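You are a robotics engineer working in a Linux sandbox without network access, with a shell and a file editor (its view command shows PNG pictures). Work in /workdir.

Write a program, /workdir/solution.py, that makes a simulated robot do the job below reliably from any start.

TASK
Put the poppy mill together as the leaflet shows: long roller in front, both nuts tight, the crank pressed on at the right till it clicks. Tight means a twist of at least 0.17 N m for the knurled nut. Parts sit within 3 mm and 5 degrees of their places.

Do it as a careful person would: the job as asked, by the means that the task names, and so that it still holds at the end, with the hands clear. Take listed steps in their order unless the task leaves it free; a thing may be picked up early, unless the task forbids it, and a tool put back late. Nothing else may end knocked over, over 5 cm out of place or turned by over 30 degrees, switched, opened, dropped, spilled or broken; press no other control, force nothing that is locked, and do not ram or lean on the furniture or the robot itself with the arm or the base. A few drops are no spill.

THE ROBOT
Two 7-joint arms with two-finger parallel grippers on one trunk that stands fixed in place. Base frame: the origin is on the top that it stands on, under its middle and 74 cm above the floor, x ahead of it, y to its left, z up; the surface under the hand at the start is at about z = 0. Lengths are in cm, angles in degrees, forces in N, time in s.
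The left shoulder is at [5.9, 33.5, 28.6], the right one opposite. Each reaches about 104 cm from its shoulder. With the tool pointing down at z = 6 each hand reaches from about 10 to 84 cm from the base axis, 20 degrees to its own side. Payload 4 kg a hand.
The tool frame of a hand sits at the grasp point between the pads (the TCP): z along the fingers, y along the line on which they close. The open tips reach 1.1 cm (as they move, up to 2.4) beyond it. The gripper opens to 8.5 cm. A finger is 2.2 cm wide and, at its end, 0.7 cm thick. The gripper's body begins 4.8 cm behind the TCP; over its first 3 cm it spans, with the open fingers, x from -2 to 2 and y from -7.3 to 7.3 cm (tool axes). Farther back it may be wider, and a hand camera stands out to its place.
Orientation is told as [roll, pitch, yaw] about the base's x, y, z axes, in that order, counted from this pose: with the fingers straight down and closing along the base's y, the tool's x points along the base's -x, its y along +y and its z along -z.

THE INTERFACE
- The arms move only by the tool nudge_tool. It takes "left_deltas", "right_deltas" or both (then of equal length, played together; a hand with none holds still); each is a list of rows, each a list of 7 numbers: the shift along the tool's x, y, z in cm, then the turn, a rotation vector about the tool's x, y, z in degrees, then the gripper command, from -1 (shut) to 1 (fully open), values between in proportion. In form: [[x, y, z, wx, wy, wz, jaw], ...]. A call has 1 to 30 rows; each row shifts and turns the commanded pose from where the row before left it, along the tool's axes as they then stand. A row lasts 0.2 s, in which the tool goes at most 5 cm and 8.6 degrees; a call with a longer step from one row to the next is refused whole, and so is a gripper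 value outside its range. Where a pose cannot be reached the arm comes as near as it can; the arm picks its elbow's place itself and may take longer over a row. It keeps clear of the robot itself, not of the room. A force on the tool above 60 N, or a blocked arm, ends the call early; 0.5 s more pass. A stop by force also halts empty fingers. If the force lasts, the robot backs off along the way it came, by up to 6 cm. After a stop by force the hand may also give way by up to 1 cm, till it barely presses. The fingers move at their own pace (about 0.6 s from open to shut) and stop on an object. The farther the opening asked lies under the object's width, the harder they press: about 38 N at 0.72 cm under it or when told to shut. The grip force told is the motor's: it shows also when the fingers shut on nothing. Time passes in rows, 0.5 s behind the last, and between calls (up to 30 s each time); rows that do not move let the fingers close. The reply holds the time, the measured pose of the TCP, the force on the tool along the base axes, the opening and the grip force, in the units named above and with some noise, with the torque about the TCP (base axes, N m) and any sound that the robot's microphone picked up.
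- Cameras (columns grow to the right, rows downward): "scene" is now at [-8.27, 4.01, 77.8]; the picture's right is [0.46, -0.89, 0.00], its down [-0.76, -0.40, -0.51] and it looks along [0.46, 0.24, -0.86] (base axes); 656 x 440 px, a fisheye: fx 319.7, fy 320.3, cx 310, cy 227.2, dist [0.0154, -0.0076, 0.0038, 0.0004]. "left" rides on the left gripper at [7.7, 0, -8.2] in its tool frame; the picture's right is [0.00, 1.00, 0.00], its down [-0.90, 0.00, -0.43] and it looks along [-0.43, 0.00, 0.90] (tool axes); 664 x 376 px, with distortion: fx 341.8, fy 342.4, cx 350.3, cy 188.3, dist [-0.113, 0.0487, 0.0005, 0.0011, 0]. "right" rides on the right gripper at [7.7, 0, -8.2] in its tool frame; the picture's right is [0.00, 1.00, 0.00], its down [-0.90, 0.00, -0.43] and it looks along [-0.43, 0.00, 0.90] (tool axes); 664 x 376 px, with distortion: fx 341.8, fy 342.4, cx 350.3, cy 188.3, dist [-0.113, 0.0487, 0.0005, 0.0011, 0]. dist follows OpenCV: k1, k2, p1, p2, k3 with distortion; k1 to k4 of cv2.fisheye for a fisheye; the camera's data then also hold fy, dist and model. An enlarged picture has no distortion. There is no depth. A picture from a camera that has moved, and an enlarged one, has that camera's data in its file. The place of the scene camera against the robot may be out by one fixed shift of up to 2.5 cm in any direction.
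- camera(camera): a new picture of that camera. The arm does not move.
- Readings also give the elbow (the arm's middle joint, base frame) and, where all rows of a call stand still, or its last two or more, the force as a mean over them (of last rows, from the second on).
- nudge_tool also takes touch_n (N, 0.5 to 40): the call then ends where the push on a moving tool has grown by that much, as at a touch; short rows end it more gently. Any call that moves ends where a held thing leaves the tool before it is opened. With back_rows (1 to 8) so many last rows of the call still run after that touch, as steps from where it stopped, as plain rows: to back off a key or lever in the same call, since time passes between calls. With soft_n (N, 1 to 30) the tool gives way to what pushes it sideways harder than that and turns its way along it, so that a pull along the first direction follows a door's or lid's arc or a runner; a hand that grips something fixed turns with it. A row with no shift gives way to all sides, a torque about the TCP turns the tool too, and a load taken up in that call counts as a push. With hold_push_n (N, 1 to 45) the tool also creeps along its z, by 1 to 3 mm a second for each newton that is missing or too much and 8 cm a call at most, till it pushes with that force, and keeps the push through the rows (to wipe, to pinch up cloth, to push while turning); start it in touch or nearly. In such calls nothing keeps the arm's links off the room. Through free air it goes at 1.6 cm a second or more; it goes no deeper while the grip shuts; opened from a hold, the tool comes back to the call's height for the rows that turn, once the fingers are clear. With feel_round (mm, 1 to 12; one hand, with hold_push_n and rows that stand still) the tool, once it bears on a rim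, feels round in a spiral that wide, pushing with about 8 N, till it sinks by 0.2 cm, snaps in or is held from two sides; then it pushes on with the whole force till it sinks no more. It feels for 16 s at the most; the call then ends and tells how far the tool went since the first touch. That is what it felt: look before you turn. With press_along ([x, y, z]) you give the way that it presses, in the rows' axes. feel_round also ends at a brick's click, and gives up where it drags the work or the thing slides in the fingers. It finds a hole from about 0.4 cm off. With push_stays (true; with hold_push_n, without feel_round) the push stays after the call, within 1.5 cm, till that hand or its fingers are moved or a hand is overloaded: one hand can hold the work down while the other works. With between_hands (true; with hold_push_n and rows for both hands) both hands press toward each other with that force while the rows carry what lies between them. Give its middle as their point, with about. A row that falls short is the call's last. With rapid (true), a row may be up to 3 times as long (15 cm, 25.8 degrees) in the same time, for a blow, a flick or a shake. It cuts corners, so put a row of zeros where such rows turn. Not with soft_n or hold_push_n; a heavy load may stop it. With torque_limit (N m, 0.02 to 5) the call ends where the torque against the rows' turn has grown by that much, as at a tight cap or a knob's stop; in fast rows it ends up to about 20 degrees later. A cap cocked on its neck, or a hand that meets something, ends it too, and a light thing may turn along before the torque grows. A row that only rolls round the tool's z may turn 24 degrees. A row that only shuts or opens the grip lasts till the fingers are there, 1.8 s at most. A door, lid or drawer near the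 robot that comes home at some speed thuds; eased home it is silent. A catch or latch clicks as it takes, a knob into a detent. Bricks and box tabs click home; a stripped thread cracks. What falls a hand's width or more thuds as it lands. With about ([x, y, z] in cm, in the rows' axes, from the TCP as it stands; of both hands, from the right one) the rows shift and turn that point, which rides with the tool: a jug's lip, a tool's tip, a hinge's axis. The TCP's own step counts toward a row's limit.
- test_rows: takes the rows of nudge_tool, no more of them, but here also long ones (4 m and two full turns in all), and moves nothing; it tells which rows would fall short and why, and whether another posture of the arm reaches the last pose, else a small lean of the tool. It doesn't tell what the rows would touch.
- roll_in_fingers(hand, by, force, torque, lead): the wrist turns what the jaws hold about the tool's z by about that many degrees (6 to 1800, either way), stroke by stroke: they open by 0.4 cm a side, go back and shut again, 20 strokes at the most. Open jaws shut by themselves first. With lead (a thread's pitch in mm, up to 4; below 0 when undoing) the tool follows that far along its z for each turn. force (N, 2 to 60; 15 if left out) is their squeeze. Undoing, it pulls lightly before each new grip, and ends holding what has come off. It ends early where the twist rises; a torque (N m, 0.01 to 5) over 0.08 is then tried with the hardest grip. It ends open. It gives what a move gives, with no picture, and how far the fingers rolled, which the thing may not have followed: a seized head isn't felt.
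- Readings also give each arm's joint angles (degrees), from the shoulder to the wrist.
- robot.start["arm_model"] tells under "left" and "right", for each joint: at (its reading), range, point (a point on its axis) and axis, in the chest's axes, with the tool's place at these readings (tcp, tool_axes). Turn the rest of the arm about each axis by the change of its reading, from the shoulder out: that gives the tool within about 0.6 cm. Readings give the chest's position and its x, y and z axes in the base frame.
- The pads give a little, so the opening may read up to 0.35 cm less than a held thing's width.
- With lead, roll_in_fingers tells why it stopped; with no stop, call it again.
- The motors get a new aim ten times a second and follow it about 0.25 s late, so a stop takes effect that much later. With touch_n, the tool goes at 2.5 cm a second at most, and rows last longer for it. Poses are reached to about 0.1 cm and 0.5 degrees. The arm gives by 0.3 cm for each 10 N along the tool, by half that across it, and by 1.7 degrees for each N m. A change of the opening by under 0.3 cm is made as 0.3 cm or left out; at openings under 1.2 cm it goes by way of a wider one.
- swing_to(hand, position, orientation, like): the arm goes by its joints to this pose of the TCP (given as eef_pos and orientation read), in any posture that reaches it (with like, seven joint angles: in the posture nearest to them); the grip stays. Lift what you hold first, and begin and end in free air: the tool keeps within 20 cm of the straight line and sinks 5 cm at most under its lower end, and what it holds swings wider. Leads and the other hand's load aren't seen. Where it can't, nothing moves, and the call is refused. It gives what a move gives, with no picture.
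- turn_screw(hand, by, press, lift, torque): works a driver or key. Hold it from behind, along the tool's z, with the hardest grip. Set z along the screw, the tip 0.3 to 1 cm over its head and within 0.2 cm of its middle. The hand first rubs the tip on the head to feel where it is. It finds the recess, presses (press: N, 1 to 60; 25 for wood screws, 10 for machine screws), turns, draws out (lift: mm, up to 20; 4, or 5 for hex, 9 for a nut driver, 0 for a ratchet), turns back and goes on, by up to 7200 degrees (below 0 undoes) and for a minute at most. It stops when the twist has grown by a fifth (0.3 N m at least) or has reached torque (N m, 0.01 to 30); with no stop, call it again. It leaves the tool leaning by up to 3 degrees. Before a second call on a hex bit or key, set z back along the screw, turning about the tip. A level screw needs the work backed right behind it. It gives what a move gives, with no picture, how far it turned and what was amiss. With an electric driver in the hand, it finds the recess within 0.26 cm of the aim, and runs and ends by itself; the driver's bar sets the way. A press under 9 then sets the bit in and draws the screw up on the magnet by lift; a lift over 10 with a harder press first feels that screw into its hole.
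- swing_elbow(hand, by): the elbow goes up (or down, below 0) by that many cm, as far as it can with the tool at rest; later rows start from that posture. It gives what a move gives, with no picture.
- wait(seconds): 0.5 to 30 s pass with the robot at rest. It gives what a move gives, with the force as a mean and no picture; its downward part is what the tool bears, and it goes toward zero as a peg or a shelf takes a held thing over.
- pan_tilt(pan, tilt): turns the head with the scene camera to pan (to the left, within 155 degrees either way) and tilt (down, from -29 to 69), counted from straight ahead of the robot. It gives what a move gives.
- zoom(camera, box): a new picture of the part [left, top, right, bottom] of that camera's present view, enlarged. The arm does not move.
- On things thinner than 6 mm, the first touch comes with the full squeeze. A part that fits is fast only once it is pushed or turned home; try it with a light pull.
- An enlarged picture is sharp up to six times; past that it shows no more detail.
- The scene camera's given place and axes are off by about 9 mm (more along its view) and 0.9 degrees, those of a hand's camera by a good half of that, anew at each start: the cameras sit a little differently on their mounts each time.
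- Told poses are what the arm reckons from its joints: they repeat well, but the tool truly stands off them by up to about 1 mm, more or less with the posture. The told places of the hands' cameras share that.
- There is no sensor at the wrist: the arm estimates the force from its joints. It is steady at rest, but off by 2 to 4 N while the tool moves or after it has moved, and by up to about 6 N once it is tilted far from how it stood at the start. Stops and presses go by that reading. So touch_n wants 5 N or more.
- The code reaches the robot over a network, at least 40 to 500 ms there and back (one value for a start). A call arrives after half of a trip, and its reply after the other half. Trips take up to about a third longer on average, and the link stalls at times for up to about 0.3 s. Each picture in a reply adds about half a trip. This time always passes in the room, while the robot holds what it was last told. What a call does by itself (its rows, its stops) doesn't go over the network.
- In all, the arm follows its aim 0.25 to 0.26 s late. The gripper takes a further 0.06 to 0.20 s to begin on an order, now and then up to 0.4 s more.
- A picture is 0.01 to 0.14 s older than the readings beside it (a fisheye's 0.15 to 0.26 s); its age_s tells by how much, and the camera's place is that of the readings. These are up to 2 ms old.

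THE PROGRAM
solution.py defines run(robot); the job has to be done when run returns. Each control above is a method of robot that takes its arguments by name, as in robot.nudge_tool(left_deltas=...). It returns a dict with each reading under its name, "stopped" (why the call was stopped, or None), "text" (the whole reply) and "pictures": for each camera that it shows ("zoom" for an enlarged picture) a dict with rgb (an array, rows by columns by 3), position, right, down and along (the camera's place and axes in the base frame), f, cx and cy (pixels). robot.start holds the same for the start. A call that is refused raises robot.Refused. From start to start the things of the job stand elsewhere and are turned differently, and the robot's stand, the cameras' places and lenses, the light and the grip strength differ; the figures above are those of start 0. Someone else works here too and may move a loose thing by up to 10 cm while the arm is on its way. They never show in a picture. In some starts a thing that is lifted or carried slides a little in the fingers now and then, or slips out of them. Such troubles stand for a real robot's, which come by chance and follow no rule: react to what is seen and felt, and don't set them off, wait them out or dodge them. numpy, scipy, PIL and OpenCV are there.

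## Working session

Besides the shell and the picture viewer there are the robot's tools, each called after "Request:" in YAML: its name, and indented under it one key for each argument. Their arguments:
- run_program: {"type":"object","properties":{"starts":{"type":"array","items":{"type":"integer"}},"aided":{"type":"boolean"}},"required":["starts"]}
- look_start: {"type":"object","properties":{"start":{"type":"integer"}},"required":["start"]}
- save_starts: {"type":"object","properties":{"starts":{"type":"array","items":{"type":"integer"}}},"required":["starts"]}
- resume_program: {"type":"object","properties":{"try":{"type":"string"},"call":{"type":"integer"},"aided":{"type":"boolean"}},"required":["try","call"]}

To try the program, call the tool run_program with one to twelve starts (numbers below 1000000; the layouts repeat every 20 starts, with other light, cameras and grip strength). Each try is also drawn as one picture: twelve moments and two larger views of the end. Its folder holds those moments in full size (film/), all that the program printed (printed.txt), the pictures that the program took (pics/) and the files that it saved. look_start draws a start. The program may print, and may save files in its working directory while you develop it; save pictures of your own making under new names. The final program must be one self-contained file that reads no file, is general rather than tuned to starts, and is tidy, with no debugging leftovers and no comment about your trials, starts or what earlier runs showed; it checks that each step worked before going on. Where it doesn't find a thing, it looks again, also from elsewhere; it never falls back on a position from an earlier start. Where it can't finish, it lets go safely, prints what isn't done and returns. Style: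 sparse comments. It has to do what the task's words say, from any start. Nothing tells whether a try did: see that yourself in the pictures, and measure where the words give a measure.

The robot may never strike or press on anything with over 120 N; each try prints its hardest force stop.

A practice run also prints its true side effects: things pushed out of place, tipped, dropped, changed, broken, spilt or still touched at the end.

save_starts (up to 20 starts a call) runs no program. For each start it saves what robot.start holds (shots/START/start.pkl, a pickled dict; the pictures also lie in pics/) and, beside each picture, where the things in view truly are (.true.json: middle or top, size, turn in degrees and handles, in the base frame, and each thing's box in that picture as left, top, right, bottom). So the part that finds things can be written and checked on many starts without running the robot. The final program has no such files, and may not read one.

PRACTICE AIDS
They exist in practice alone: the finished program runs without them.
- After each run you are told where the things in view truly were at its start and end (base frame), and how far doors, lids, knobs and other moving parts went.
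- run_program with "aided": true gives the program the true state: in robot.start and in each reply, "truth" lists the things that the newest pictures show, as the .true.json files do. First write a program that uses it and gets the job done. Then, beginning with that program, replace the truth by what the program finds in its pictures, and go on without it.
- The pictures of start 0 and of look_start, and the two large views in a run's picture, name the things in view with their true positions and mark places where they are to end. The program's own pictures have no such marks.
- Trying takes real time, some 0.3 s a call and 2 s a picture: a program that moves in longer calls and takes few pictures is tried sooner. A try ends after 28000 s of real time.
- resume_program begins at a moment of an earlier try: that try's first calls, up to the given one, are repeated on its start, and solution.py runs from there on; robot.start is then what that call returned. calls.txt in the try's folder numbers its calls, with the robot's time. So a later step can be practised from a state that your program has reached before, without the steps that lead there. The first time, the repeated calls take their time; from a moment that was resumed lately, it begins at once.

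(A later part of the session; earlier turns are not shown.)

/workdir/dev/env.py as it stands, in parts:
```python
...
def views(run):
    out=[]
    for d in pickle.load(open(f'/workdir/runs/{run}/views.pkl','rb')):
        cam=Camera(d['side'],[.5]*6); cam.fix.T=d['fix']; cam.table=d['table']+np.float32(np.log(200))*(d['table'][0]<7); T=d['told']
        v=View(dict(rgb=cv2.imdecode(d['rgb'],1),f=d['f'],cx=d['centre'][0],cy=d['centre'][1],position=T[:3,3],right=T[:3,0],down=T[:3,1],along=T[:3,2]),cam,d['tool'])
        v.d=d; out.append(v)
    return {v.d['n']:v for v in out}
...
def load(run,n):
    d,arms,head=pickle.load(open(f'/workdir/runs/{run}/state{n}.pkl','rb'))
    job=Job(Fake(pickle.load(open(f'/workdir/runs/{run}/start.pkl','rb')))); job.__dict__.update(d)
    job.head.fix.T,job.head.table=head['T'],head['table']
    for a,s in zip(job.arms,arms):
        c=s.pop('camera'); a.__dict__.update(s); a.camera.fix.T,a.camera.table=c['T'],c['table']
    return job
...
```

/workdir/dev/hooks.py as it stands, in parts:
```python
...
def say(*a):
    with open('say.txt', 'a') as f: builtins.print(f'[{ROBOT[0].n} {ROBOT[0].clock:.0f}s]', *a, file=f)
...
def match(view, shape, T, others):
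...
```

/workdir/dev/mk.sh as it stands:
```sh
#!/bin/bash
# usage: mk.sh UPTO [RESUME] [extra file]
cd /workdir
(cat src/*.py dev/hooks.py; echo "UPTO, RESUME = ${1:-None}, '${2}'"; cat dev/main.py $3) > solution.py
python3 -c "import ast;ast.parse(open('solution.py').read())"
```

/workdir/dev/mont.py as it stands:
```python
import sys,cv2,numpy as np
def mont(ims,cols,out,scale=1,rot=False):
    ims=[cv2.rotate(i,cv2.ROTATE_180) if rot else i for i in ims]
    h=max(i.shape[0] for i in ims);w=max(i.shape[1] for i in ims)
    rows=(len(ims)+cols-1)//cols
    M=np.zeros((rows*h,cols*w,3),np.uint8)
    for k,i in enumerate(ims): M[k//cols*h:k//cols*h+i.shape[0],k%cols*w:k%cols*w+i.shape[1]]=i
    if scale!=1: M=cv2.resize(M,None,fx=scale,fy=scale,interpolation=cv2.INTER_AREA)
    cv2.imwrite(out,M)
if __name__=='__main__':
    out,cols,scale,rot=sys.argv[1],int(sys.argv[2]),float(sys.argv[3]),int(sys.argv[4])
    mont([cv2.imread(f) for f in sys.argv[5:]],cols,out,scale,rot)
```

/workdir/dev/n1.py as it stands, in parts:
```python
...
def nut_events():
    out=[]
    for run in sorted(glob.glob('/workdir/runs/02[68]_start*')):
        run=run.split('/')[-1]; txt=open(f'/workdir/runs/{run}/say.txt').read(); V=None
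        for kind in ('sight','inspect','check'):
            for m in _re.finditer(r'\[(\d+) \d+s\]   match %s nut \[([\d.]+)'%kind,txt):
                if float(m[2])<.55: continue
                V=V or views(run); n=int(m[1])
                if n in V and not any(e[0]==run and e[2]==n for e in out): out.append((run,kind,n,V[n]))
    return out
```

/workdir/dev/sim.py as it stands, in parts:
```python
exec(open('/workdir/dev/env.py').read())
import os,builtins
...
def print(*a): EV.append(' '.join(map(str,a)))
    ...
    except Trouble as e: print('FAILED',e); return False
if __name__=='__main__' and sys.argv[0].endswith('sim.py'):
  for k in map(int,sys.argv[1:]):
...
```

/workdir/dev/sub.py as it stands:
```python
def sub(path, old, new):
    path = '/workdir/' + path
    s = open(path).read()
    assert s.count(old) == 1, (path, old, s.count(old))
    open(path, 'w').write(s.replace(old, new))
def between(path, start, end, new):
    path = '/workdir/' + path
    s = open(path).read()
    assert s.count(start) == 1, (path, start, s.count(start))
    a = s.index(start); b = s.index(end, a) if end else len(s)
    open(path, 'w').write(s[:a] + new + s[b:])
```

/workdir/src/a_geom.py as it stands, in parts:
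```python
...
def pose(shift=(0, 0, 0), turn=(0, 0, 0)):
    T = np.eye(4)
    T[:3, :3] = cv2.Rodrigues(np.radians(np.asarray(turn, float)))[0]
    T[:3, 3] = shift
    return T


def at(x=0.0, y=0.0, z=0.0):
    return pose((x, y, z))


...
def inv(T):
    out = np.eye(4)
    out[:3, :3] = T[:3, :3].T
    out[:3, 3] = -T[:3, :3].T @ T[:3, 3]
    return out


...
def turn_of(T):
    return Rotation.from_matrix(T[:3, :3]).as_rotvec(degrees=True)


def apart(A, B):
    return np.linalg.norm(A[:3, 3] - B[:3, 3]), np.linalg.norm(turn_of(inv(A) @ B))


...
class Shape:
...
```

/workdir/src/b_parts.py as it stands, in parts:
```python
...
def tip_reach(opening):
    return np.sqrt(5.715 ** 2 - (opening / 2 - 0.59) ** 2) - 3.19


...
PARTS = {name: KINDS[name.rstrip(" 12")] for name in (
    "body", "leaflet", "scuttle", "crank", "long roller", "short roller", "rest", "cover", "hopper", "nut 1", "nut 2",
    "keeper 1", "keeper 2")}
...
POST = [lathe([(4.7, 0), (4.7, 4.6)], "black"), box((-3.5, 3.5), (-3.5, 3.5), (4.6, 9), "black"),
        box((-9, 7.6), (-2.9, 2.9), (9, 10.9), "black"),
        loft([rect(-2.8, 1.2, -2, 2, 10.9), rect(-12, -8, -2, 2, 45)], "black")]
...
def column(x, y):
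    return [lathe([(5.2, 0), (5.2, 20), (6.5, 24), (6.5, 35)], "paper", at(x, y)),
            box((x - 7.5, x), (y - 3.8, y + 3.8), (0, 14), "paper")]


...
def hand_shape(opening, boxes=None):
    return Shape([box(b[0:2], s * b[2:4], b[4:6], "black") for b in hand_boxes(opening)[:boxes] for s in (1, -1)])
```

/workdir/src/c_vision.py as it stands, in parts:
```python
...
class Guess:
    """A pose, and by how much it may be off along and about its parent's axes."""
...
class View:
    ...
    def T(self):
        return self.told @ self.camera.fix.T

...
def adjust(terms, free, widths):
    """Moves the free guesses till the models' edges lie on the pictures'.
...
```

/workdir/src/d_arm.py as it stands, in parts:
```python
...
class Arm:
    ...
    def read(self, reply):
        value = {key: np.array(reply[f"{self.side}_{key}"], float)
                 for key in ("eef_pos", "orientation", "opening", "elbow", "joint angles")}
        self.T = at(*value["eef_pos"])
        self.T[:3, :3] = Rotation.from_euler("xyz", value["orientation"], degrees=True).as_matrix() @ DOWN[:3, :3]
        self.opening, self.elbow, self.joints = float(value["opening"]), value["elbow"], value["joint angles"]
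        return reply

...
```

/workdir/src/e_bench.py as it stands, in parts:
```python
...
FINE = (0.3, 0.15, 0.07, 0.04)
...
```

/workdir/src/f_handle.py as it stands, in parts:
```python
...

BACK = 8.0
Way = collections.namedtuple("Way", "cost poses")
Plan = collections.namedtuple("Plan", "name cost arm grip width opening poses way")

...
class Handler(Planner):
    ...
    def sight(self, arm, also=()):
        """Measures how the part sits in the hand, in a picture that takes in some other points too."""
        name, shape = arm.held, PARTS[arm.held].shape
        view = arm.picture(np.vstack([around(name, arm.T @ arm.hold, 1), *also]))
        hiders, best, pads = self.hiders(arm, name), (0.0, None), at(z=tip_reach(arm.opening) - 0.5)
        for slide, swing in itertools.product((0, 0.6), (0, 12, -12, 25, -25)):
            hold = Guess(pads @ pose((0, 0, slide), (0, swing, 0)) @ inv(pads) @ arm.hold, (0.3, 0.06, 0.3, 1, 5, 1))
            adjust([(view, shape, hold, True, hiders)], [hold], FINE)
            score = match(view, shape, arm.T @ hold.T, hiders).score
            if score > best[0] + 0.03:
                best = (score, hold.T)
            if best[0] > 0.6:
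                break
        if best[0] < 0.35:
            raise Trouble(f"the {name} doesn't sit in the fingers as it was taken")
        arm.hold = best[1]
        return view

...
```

View /tmp/a.png

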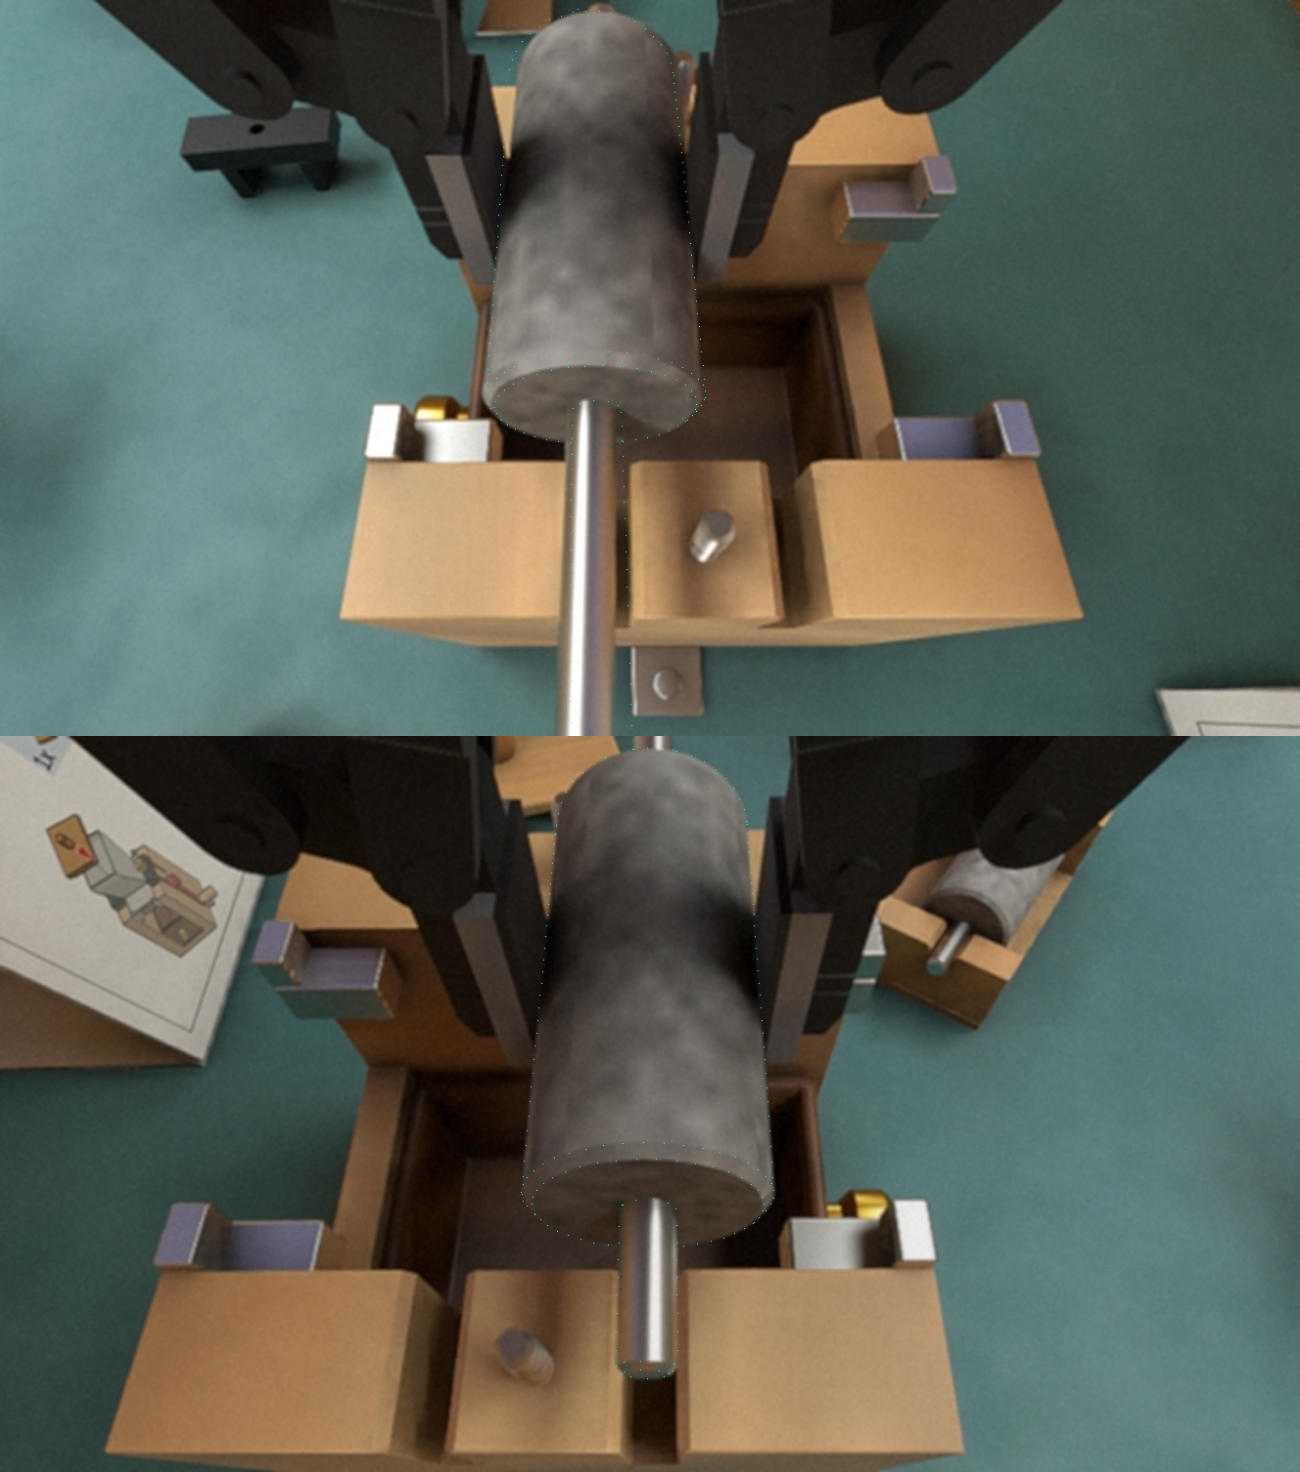

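```bash
cd /workdir; export OMP_NUM_THREADS=1 OPENBLAS_NUM_THREADS=1; cat > dev/h1.py <<'E'
exec(open('/workdir/dev/env.py').read())
import re,os
trunk=Shape(POST+[s for y in (33,-33) for s in column(6,y)])
def hid(d):
    return [(PARTS[n].shape,T) for n,T in d['places'].items() if n!=d['held']]+[(trunk,np.eye(4)),(hand_shape(round(max(d['opening']-.25,0),1),6),d['tool'])]
def old(v,H):
    d=v.d; shape=PARTS[d['held']].shape; best=(0.,None); pads=at(z=tip_reach(d['opening'])-.5)
    for slide,swing in itertools.product((0,.6),(0,12,-12,25,-25)):
        g=Guess(pads@pose((0,0,slide),(0,swing,0))@inv(pads)@d['hold'],(.3,.06,.3,1,5,1))
        adjust([(v,shape,g,True,H)],[g],FINE); s=match(v,shape,d['tool']@g.T,H).score
        if s>best[0]+.03: best=(s,g.T)
        if best[0]>.6: break
    return best
def new(v,H):
    d=v.d; shape=PARTS[d['held']].shape; best=(0.,None); pads=at(z=tip_reach(d['opening'])-.5)
    for slide,swing in itertools.product((0,.6),(0,12,-12,25,-25)):
        g=Guess(pads@pose((0,0,slide),(0,swing,0))@inv(pads)@d['hold'],(.3,.003,.3,.03,5,.03))
        adjust([(v,shape,g,True,H)],[g],FINE[:2])
        g.spread=np.array((.3,.06,.3,1,5,1))
        adjust([(v,shape,g,True,H)],[g],FINE[2:]); s=match(v,shape,d['tool']@g.T,H).score
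        if s>best[0]+.03: best=(s,g.T)
        if best[0]>.6: break
    return best
if __name__=='__main__':
  for run in sys.argv[1:]:
    run=os.path.basename(run)
    ns={int(m) for m in re.findall(r'\[(\d+) \d+s\]   match sight',open(f'/workdir/runs/{run}/say.txt').read())}
    V=views(run)
    for n in sorted(ns):
        v=V[n]; H=hid(v.d); a,b=old(v,H),new(v,H)
        if a[1] is None or b[1] is None: print(run,n,v.d['held'],'none',a[0],b[0]); continue
        f=lambda T: np.r_[(T-v.d['hold'])[:3,3],turn_of(T@inv(v.d['hold']))]
        print(run,n,v.d['held'].replace(' ','_'),f'{a[0]:.2f} {b[0]:.2f}',*np.round(apart(a[1],b[1]),2),f(a[1]),f(b[1]),flush=True); v.maps.clear()
E
(python3 dev/h1.py runs/032_* runs/033_* > /tmp/h1a.txt 2>&1 &); python3 dev/h1.py runs/034_* runs/036_* > /tmp/h1b.txt 2>&1; sleep 5; cat /tmp/h1a.txt /tmp/h1b.txt | wc -l; cat /tmp/h1a.txt /tmp/h1b.txt | awk '($4-$5)^2>0.0009 || $6>0.08 || $7>0.8' | cut -c1-170
```

```text
430
032_start216 69 scuttle 0.76 0.75 0.08 1.29 [-0.03 -0.07  0.   -0.33 -0.03 -0.5 ] [-0.   -0.07 -0.07  0.8  -0.03  0.13]
032_start216 133 scuttle 0.66 0.67 0.05 0.89 [-0.05 -0.18  0.68  0.84  0.08 -0.48] [-0.04 -0.19  0.63  1.7  -0.03 -0.24]
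032_start219 193 keeper_1 0.69 0.78 0.03 0.69 [-0.02 -0.   -0.02  0.01  0.05 -0.02] [-0.05 -0.   -0.03  0.03 -0.64 -0.07]
032_start219 343 cover 0.60 0.53 0.41 3.73 [-0.41  0.1   1.2  -0.38 -9.53  1.92] [ -0.42   0.1    0.79  -0.71 -13.24   1.81]
032_start230 62 scuttle 0.76 0.75 0.03 1.04 [-0.09  0.06  0.09  0.37 -0.35  0.24] [-0.08  0.07  0.06 -0.58 -0.41 -0.19]
032_start230 148 keeper_1 0.69 0.70 0.49 3.38 [ 0.39 -0.03 -0.31 -0.36  2.81 -0.49] [ 0.02 -0.    0.01 -0.03 -0.49  0.16]
032_start230 326 cover 0.92 0.65 0.24 1.88 [ -0.45   0.01   0.     0.09 -12.26  -2.97] [ -0.3    0.    -0.18   0.27 -11.89  -1.14]
033_start300 65 scuttle 0.77 0.76 0.12 1.52 [ 0.05 -0.02  0.05 -0.95  0.12 -0.52] [ 0.08 -0.04 -0.06  0.37 -0.05  0.23]
033_start301 152 keeper_2 0.62 0.70 0.08 0.54 [ 0.09 -0.   -0.1  -0.02  0.58 -0.25] [ 0.03  0.   -0.04  0.04  0.09 -0.03]
033_start302 155 keeper_1 0.74 0.69 0.13 1.7 [ 0.08 -0.    0.09 -0.08  2.58  0.32] [ 0.02  0.   -0.02  0.04  0.9   0.1 ]
033_start303 128 keeper_1 0.64 0.71 0.51 3.03 [ 0.48  0.05 -0.39  0.64  3.7   0.96] [ 0.11  0.01 -0.03  0.13  0.86  0.04]
034_start308 189 keeper_1 0.63 0.61 0.24 1.55 [ 0.38  0.03 -0.3   0.43  1.89  0.53] [ 0.2   0.02 -0.14  0.17  0.39  0.21]
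034_start308 345 crank 0.56 0.45 0.42 3.62 [-0.04 -0.   -0.02 -3.41 -0.72  3.13] [ 0.19  0.02  0.33 -0.71 -1.23  0.78]
034_start309 133 keeper_2 0.58 0.63 0.04 6.83 [ 0.03 -0.   -0.07  0.16 -5.72  0.22] [ 0.05  0.01 -0.04  0.05  1.1  -0.04]
034_start311 145 keeper_1 0.64 0.67 0.01 0.71 [ 0.24 -0.03 -0.22 -0.29  2.49 -0.75] [ 0.24 -0.03 -0.22 -0.3   1.78 -0.75]
034_start311 313 crank 0.61 0.52 0.1 1.38 [-0.11  0.06  0.09  2.01  0.08 -3.48] [-0.2   0.04  0.08  1.66  0.87 -2.41]
034_start311 333 crank 0.59 0.55 0.19 1.52 [-0.03 -0.   -0.04 -4.06  0.31  0.4 ] [-0.07 -0.01  0.15 -2.57  0.45  0.67]
034_start312 128 keeper_1 0.63 0.72 1.09 22.47 [ -0.82   0.    -0.59   0.23 -21.62  -0.38] [ 0.01  0.    0.11 -0.    0.84  0.05]
034_start312 173 keeper_2 0.43 0.46 1.56 25.82 [ 0.38  0.    0.98  0.11 -2.73 -1.47] [ -1.15  -0.02   0.65  -0.26 -28.52  -0.25]
034_start312 433 hopper 0.77 0.61 0.02 1.79 [-0.1   0.01  1.71 -0.09 -0.21  0.13] [-0.08  0.01  1.71 -0.06  1.58  0.21]
036_start315 196 keeper_2 0.66 0.70 0.07 0.64 [ 0.03 -0.02 -0.12 -0.16  1.07 -0.34] [-0.03 -0.01 -0.08 -0.15  0.42 -0.32]
036_start316 87 long_roller 0.60 0.78 0.06 1.96 [ 0.09  0.06 -0.   -0.1   0.39 -1.3 ] [0.07 0.   0.01 0.02 0.37 0.66]
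036_start316 216 keeper_1 0.63 0.81 1.04 20.86 [ -0.66  -0.    -0.65  -0.12 -21.37   0.3 ] [ 0.05 -0.    0.1   0.09 -0.51  0.05]
036_start317 80 scuttle 0.74 0.72 0.06 1.27 [ 0.11  0.08  0.11  0.16 -0.23  0.44] [ 0.13  0.09  0.05 -0.95 -0.31 -0.16]
036_start407 192 keeper_2 0.71 0.60 0.24 5.73 [-0.07 -0.02 -0.01  0.02  5.83  0.32] [ 0.15  0.01 -0.11  0.01  0.12 -0.22]
```

```bash
cd /workdir; export OMP_NUM_THREADS=1 OPENBLAS_NUM_THREADS=1; cat > dev/h2.py <<'E'
exec(open('/workdir/dev/h1.py').read().split("if __name__")[0])
def allh(v,H):
    d=v.d; shape=PARTS[d['held']].shape; pads=at(z=tip_reach(d['opening'])-.5); out=[]
    for slide,swing in itertools.product((0,.6),(0,12,-12,25,-25)):
      for mode in ('n','m','l','f'):
        if mode in 'nm' and (slide or swing): continue
        g=Guess(pads@pose((0,0,slide),(0,swing,0))@inv(pads)@d['hold'],(.3,.003,.3,.03,5,.03) if mode=='l' else (.3,.06,.3,1,5,1))
        adjust([(v,shape,g,True,H)],[g],{'n':(),'m':FINE[1:2]}.get(mode,FINE[:2]))
        g.spread=np.array((.3,.06,.3,1,5,1))
        adjust([(v,shape,g,True,H)],[g],FINE[2:]); m=match(v,shape,d['tool']@g.T,H)
        out.append((mode,slide,swing,m.score,m.spots,g.T))
    return out
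R=[]
for run in sys.argv[2:]:
    run=os.path.basename(run)
    ns={int(m) for m in re.findall(r'\[(\d+) \d+s\]   match sight',open(f'/workdir/runs/{run}/say.txt').read())}
    V=views(run)
    for n in sorted(ns):
        v=V[n]; R.append((run,n,v.d['held'],v.d['hold'],allh(v,hid(v.d)))); v.maps.clear()
pickle.dump(R,open(sys.argv[1],'wb'))
E
(python3 dev/h2.py /tmp/h2a.pkl runs/032_* runs/033_* > /tmp/h1a.txt 2>&1 &); timeout 570 python3 dev/h2.py /tmp/h2b.pkl runs/034_* runs/036_* > /tmp/h1b.txt 2>&1; cat /tmp/h1?.txt; ls -la /tmp/h2?.pkl
```

```text
-rw-r--r-- 1 agent agent 896134 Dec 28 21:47 /tmp/h2b.pkl
```

```bash
cd /workdir; export OMP_NUM_THREADS=1 OPENBLAS_NUM_THREADS=1; while pgrep -f dev/h2.py >/dev/null; do sleep 3; done; cat > /tmp/a.py <<'E'
exec(open('/workdir/dev/env.py').read())
R=pickle.load(open('/tmp/h2a.pkl','rb'))+pickle.load(open('/tmp/h2b.pkl','rb'))
for run,n,name,hold,H in R:
    f=lambda T: np.r_[(T-hold)[:3,3],turn_of(T@inv(hold))]
    b=max(H,key=lambda h:h[3]); N=H[0]
    d,a=apart(b[5],N[5])
    if (d>.1 or a>1.2) and b[3]>N[3]+.01 and not ('nut' in name and d<.1):
        print(run[4:],n,name,' '.join(f'{h[0]}{h[3]:.2f}' for h in H[:4]),'| best',b[:3],f'{b[3]:.2f}',b[4],N[4],f(b[5]).round(1),'n',f(N[5]).round(1))
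E
python3 /tmp/a.py | cut -c1-190
```

```text
start216 110 scuttle n0.54 m0.74 l0.75 f0.73 | best ('l', 0, 12) 0.75 253 243 [ 0.1 -0.1  0.4  1.5 -0.   0.1] n [ 0.2 -0.   0.  -0.1  2.7  0.5]
start216 133 scuttle n0.50 m0.62 l0.67 f0.66 | best ('l', 0, 0) 0.67 308 274 [-0.  -0.2  0.6  1.7 -0.  -0.2] n [ 0.1 -0.1  0.1 -0.1  1.2  0.5]
start216 204 scuttle n0.50 m0.51 l0.63 f0.63 | best ('f', 0.6, 0) 0.76 328 300 [-0.   0.2  0.9 -1.9  0.5  0.2] n [ 0.1  0.1  0.   0.2  1.  -0.7]
start216 410 nut 2 n0.51 m0.49 l0.51 f0.49 | best ('f', 0.6, -12) 0.65 231 178 [-0.1 -0.   0.1  0.1  0.7  0.1] n [ 0.1  0.   0.2 -0.6  9.8 -0.4]
start216 563 hopper n0.63 m0.69 l0.87 f0.87 | best ('l', 0.6, 0) 0.87 268 262 [-0.2  0.   0.2  0.1 -4.2 -0.2] n [-0.1  0.   0.2 -0.2 -1.   0.7]
start218 312 crank n0.65 m0.71 l0.71 f0.71 | best ('f', 0.6, 0) 0.72 117 112 [ 0.1  0.  -0.   0.2  2.9  0.3] n [ 0.1  0.  -0.1  0.5  1.1  0.5]
start219 67 scuttle n0.69 m0.79 l0.79 f0.79 | best ('f', 0.6, 12) 0.79 302 302 [ 0.   0.1  0.2 -0.1 -0.8  0.1] n [ 0.   0.1  0.1 -0.4 -0.7 -0.1]
start219 101 scuttle n0.65 m0.77 l0.76 f0.76 | best ('m', 0, 0) 0.77 262 253 [-0.1 -0.1  0.3  0.7 -0.6 -0.3] n [-0.  -0.1  0.1 -0.3 -0.7 -0.3]
start219 343 cover n0.42 m0.45 l0.44 f0.44 | best ('f', 0.6, -12) 0.60 200 194 [-0.4  0.1  1.2 -0.4 -9.5  1.9] n [-0.   0.   0.1 -0.2 -2.3  2. ]
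start230 326 cover n0.51 m0.92 l0.65 f0.92 | best ('f', 0, -12) 0.93 127 170 [ -0.5   0.   -0.   -0.1 -12.8  -3. ] n [-0.1 -0.   0.1  0.2 -1.  -1.2]
start300 65 scuttle n0.76 m0.77 l0.76 f0.77 | best ('f', 0.6, 0) 0.77 233 225 [ 0.1 -0.   0.1 -1.   0.2 -0.5] n [ 0.1 -0.  -0.1  0.4 -0.1  0.2]
start300 91 long roller n0.69 m0.80 l0.80 f0.80 | best ('l', 0, 12) 0.80 105 104 [-0.2  0.   0.1 -0.   0.5 -0.1] n [-0.2 -0.   0.  -0.  -3.9 -0.1]
start301 342 cover n0.69 m0.92 l0.92 f0.92 | best ('l', 0, -25) 0.92 178 187 [ -0.5   0.1   0.   -1.1 -14.    0.4] n [-0.5  0.1  0.1 -0.1 -9.9  0.7]
start302 155 keeper 1 n0.72 m0.72 l0.54 f0.54 | best ('l', 0.6, 12) 0.74 99 98 [ 0.1 -0.   0.1 -0.1  2.6  0.3] n [-0.   0.   0.   0.   0.2  0. ]
start303 133 keeper 1 n0.68 m0.68 l0.68 f0.68 | best ('l', 0.6, -12) 0.79 101 101 [-0.5 -0.   0.4 -0.6 -3.8 -0.9] n [-0.4 -0.   0.4 -0.5 -2.9 -0.9]
start303 343 hopper n0.62 m0.61 l0.80 f0.80 | best ('f', 0, 0) 0.80 345 344 [ 0.2 -0.   0.   0.1 -0.1 -0.2] n [ 0.2 -0.   0.1  0.1  1.5 -0.2]
start305 185 short roller n0.48 m0.81 l0.82 f0.82 | best ('l', 0.6, 0) 0.82 140 132 [ 0.5 -0.  -0.1  0.  -0.1  0. ] n [ 0.1  0.  -0.1 -0.  -0.6 -0.1]
start306 129 long roller n0.61 m0.80 l0.80 f0.80 | best ('f', 0, 0) 0.80 116 115 [ 0.2 -0.   0.2 -0.   0.4 -0.1] n [ 0.2 -0.   0.2 -0.1  3.  -0.2]
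start308 103 hopper n0.36 m0.54 l0.71 f0.71 | best ('l', 0.6, 0) 0.72 362 339 [ 0.  -0.   1.1  0.1 -0.5  0.1] n [ 0.2  0.   0.1 -0.6  1.  -0.3]
start308 123 scuttle n0.66 m0.76 l0.76 f0.76 | best ('f', 0, 12) 0.76 275 273 [ 0.  -0.1  0.2 -0.   0.2 -0.1] n [ 0.1 -0.   0.  -0.4 -0.1 -0.1]
start308 247 keeper 2 n0.67 m0.68 l0.67 f0.67 | best ('f', 0.6, 12) 0.71 104 105 [0.  0.  0.2 0.  1.3 0.3] n [-0.2 -0.   0.1  0.  -1.4  0.2]
start308 345 crank n0.31 m0.47 l0.45 f0.56 | best ('f', 0, -12) 0.59 231 220 [-0.  -0.  -0.  -3.4 -0.8  3.2] n [-0.   0.  -0.  -0.7  0.4  0.3]
start308 467 hopper n0.74 m0.90 l0.90 f0.90 | best ('l', 0.6, 0) 0.90 257 250 [ 0.  -0.1  0.1  0.5 -3.5  0.1] n [-0.1 -0.1  0.2  0.5 -1.2  0.1]
start308 561 hopper n0.45 m0.84 l0.84 f0.84 | best ('f', 0.6, 0) 0.84 350 335 [-0.  -0.   0.7  0.2 -0.   0.2] n [ 0.1 -0.   0.1  0.6  1.2  0.2]
start309 140 keeper 2 n0.58 m0.59 l0.58 f0.58 | best ('f', 0, 12) 0.65 98 102 [-0.   0.   0.  -0.   5.4 -0.2] n [-0.1  0.   0.  -0.2 -0.6  0.2]
start310 281 cover n0.78 m0.91 l0.90 f0.91 | best ('m', 0, 0) 0.91 182 187 [ -0.6   0.1  -0.   -1.3 -12.8  -0.8] n [ -0.6   0.    0.1  -0.9 -12.   -0.7]
start311 60 scuttle n0.69 m0.79 l0.79 f0.79 | best ('f', 0, -12) 0.80 291 292 [ 0.1  0.1  0.2 -0.2 -0.3  0.1] n [ 0.1  0.1  0.1 -0.5 -0.2 -0.2]
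start311 313 crank n0.30 m0.61 l0.49 f0.61 | best ('f', 0.6, 0) 0.61 208 211 [-0.1  0.1  0.1  2.1  0.2 -3.4] n [-0.   0.  -0.  -0.3 -0.3 -0.9]
start311 333 crank n0.40 m0.60 l0.55 f0.59 | best ('f', 0, -12) 0.61 192 194 [-0.  -0.  -0.1 -4.2  0.1  0.3] n [-0.   0.  -0.  -2.6  1.3  0.3]
start312 133 keeper 1 n0.55 m0.71 l0.71 f0.70 | best ('f', 0.6, 25) 0.88 102 99 [ 0.7 -0.   1.  -0.2 21.4  0.4] n [ 0.   0.   0.2  0.1  1.4 -0.1]
start312 173 keeper 2 n0.27 m0.31 l0.42 f0.43 | best ('l', 0.6, -25) 0.46 75 100 [ -1.1  -0.    0.7  -0.3 -28.5  -0.2] n [-0.3 -0.   0.4 -0.4 -1.1 -1. ]
start312 433 hopper n0.35 m0.37 l0.61 f0.58 | best ('f', 0.6, 0) 0.77 381 345 [-0.1  0.   1.7 -0.1 -0.2  0.1] n [ 0.1  0.  -0.  -0.5  0.4 -0.1]
start313 328 hopper n0.52 m0.58 l0.80 f0.80 | best ('l', 0.6, 0) 0.80 362 350 [ 0.2  0.   0.5 -0.1  0.1 -0. ] n [ 0.2  0.  -0.  -0.2  1.3 -0.1]
start315 352 hopper n0.60 m0.59 l0.74 f0.74 | best ('f', 0.6, 0) 0.74 330 339 [ 0.4 -0.  -0.   0.   3.6  0.1] n [ 0.4  0.  -0.1 -0.1  1.9  0. ]
start316 122 long roller n0.63 m0.63 l0.63 f0.63 | best ('f', 0, -12) 0.67 104 110 [  0.4  -0.   -0.1  -0.  -15.8   0.1] n [-0.   0.   0.  -0.1 -0.1  0.2]
start316 221 keeper 1 n0.68 m0.67 l0.68 f0.68 | best ('f', 0.6, 25) 0.89 101 101 [ 0.8  0.   0.7  0.2 21.6 -0.2] n [ 0.   0.  -0.1 -0.  -0.3 -0. ]
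start317 80 scuttle n0.58 m0.74 l0.72 f0.74 | best ('f', 0, 12) 0.75 293 289 [0.1 0.1 0.1 0.3 0.  0.5] n [ 0.2  0.1 -0.  -0.6  1.2 -0.7]
start317 155 keeper 1 n0.66 m0.65 l0.65 f0.65 | best ('f', 0, 12) 0.69 123 124 [ 0.2  0.  -0.1  0.2  0.9  0.4] n [ 0.1  0.  -0.   0.1 -0.1  0.2]
start318 108 scuttle n0.63 m0.80 l0.80 f0.80 | best ('l', 0.6, 0) 0.81 294 291 [ 0.   0.   0.5 -0.3  0.5  0.1] n [ 0.1 -0.   0.2  0.5  0.3 -0.1]
start318 178 keeper 2 n0.69 m0.69 l0.69 f0.69 | best ('f', 0, 12) 0.74 111 111 [ 0.2  0.  -0.  -0.   1.4  0.2] n [ 0.1  0.   0.  -0.   0.6  0.1]
start319 68 scuttle n0.72 m0.79 l0.79 f0.79 | best ('l', 0.6, -12) 0.79 300 291 [-0.   0.1  0.2 -0.3 -1.1  0.1] n [ 0.   0.1  0.1 -0.8 -0.8 -0.3]
start319 95 scuttle n0.67 m0.78 l0.78 f0.78 | best ('f', 0.6, 0) 0.78 288 278 [-0.1 -0.   0.4 -0.4 -0.  -0.5] n [ 0.1  0.   0.1 -1.   0.1 -0.3]
start319 337 cover n0.45 m0.47 l0.46 f0.46 | best ('l', 0.6, -12) 0.59 195 192 [ -0.4   0.1   1.1  -0.5 -11.4   1.4] n [ 0.1  0.   0.1 -0.1 -2.6  1.6]
start407 165 keeper 2 n0.54 m0.83 l0.83 f0.83 | best ('l', 0.6, 0) 0.83 98 102 [-0.2  0.   0.1 -0.   4.4  0.1] n [ 0.  -0.  -0.  -0.1  0.1  0.3]
start407 192 keeper 2 n0.59 m0.59 l0.60 f0.57 | best ('f', 0, 12) 0.71 118 118 [-0.1 -0.  -0.   0.   5.8  0.3] n [ 0.1  0.  -0.1  0.1  0.8 -0.2]
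```

```bash
cd /workdir; export OMP_NUM_THREADS=1 OPENBLAS_NUM_THREADS=1; python3 - <<'E'
exec(open('/workdir/dev/sub.py').read())
sub('src/f_handle.py','''        for slide, swing in itertools.product((0, 0.6), (0, 12, -12, 25, -25)):
            hold = Guess(pads @ pose((0, 0, slide), (0, swing, 0)) @ inv(pads) @ arm.hold, (0.3, 0.06, 0.3, 1, 5, 1))
            adjust([(view, shape, hold, True, hiders)], [hold], FINE)
            score''','''        for slide, swing, at_first in itertools.product((0, 0.6), (0, 12, -12, 25, -25), (HELD, HELD_SQUARELY)):
            hold = Guess(pads @ pose((0, 0, slide), (0, swing, 0)) @ inv(pads) @ arm.hold, at_first)
            adjust([(view, shape, hold, True, hiders)], [hold], FINE[:2])
            hold.spread = np.array(HELD)
            adjust([(view, shape, hold, True, hiders)], [hold], FINE[2:])
            score''')
sub('src/f_handle.py','''            if best[0] > 0.6:
''','''            if best[0] > 0.75:
''')
sub('src/f_handle.py','''BACK = 8.0
''','''BACK = 8.0
HELD, HELD_SQUARELY = (0.3, 0.06, 0.3, 1, 5, 1), (0.3, 0.003, 0.3, 0.03, 5, 0.03)
''')
E
grep -h "CHECK scuttle\|scuttle sits" runs/03[2-6]*/say.txt | cut -c1-100 | head -60; grep -l "scuttle sits" runs/03*/say.txt
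```

```text
[75 137s] CHECK scuttle [-0.43  0.07  1.25  0.36 -0.3  -0.07]
[76 135s] CHECK scuttle [-0.44  0.15  1.28  0.41  0.51 -0.04]
[213 383s] CHECK scuttle [-0.44 -0.07  1.26  0.12  0.88  0.15]
[97 151s] CHECK scuttle [-0.47 -0.12  1.23 -0.25  0.5  -0.01]
[111 210s] CHECK scuttle [-0.43 -0.1   1.25  0.29 -0.26  0.54]
[83 152s] CHECK scuttle [-0.49 -0.1   1.48 -3.16  0.42  0.98]
[86 154s] CHECK scuttle [-0.43 -0.2   1.38  0.83  1.18  0.9 ]
[86 154s] PRINT scuttle: the scuttle sits 0.3 cm and 2 degrees off its place
[110 196s] CHECK scuttle [-0.47  0.04  1.3   0.13  0.02  0.02]
[71 117s] CHECK scuttle [-0.42 -0.16  1.25 -0.01  0.23 -0.02]
[74 136s] CHECK scuttle [-0.46  0.13  1.23  0.31  0.33 -0.1 ]
[75 122s] CHECK scuttle [-0.44  0.08  1.23  0.29 -0.04 -0.06]
[97 171s] CHECK scuttle [-0.51 -0.03  1.27 -0.01  0.73  0.43]
[71 114s] CHECK scuttle [-0.53 -0.13  1.25  0.22  0.79 -0.36]
[71 127s] CHECK scuttle [-0.43  0.09  1.3   1.78  0.01 -0.61]
[80 152s] CHECK scuttle [-0.45  0.05  1.25  0.02  0.51 -0.06]
[114 207s] CHECK scuttle [-0.43 -0.19  1.26 -0.03  0.75  0.34]
[78 169s] CHECK scuttle [-0.44 -0.1   1.34 -2.05 -0.16  1.04]
[132 242s] CHECK scuttle [-0.48  0.02  1.29  2.96  0.08 -1.26]
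[75 133s] CHECK scuttle [-0.42 -0.06  1.17 -0.21  0.61  0.01]
[71 121s] CHECK scuttle [-0.47 -0.03  1.42 -3.21  1.16  0.77]
[69 124s] CHECK scuttle [-0.44 -0.09  1.28 -0.32  0.32  0.12]
[71 125s] CHECK scuttle [-0.43 -0.06  1.27 -0.39  0.56  0.15]
[77 163s] CHECK scuttle [-0.45  0.02  1.25  1.54 -0.16 -0.65]
[75 141s] CHECK scuttle [-0.41  0.03  1.19 -0.    0.42 -0.26]
[75 178s] CHECK scuttle [-0.45  0.02  1.35  1.57  0.52 -1.05]
[70 130s] CHECK scuttle [-0.49  0.04  1.44  2.83  0.87 -1.01]
[96 158s] CHECK scuttle [-0.46 -0.05  1.38 -3.14 -0.21  1.44]
[117 248s] CHECK scuttle [-0.48 -0.03  1.4  -3.45  0.38  0.35]
[77 165s] CHECK scuttle [-0.52 -0.08  1.45 -2.88  1.12  1.19]
[80 167s] CHECK scuttle [-0.44 -0.19  1.41  0.83  1.44  0.84]
[80 167s] PRINT scuttle: the scuttle sits 0.3 cm and 2 degrees off its place
[104 211s] CHECK scuttle [-0.44  0.09  1.28  0.64 -0.22  0.1 ]
[80 175s] CHECK scuttle [-0.44 -0.18  1.21  0.6   0.87  0.12]
runs/032_start219/say.txt
runs/036_start319/say.txt
```

```bash
cd /workdir; dev/mk.sh None
```

```text
(no output)
```

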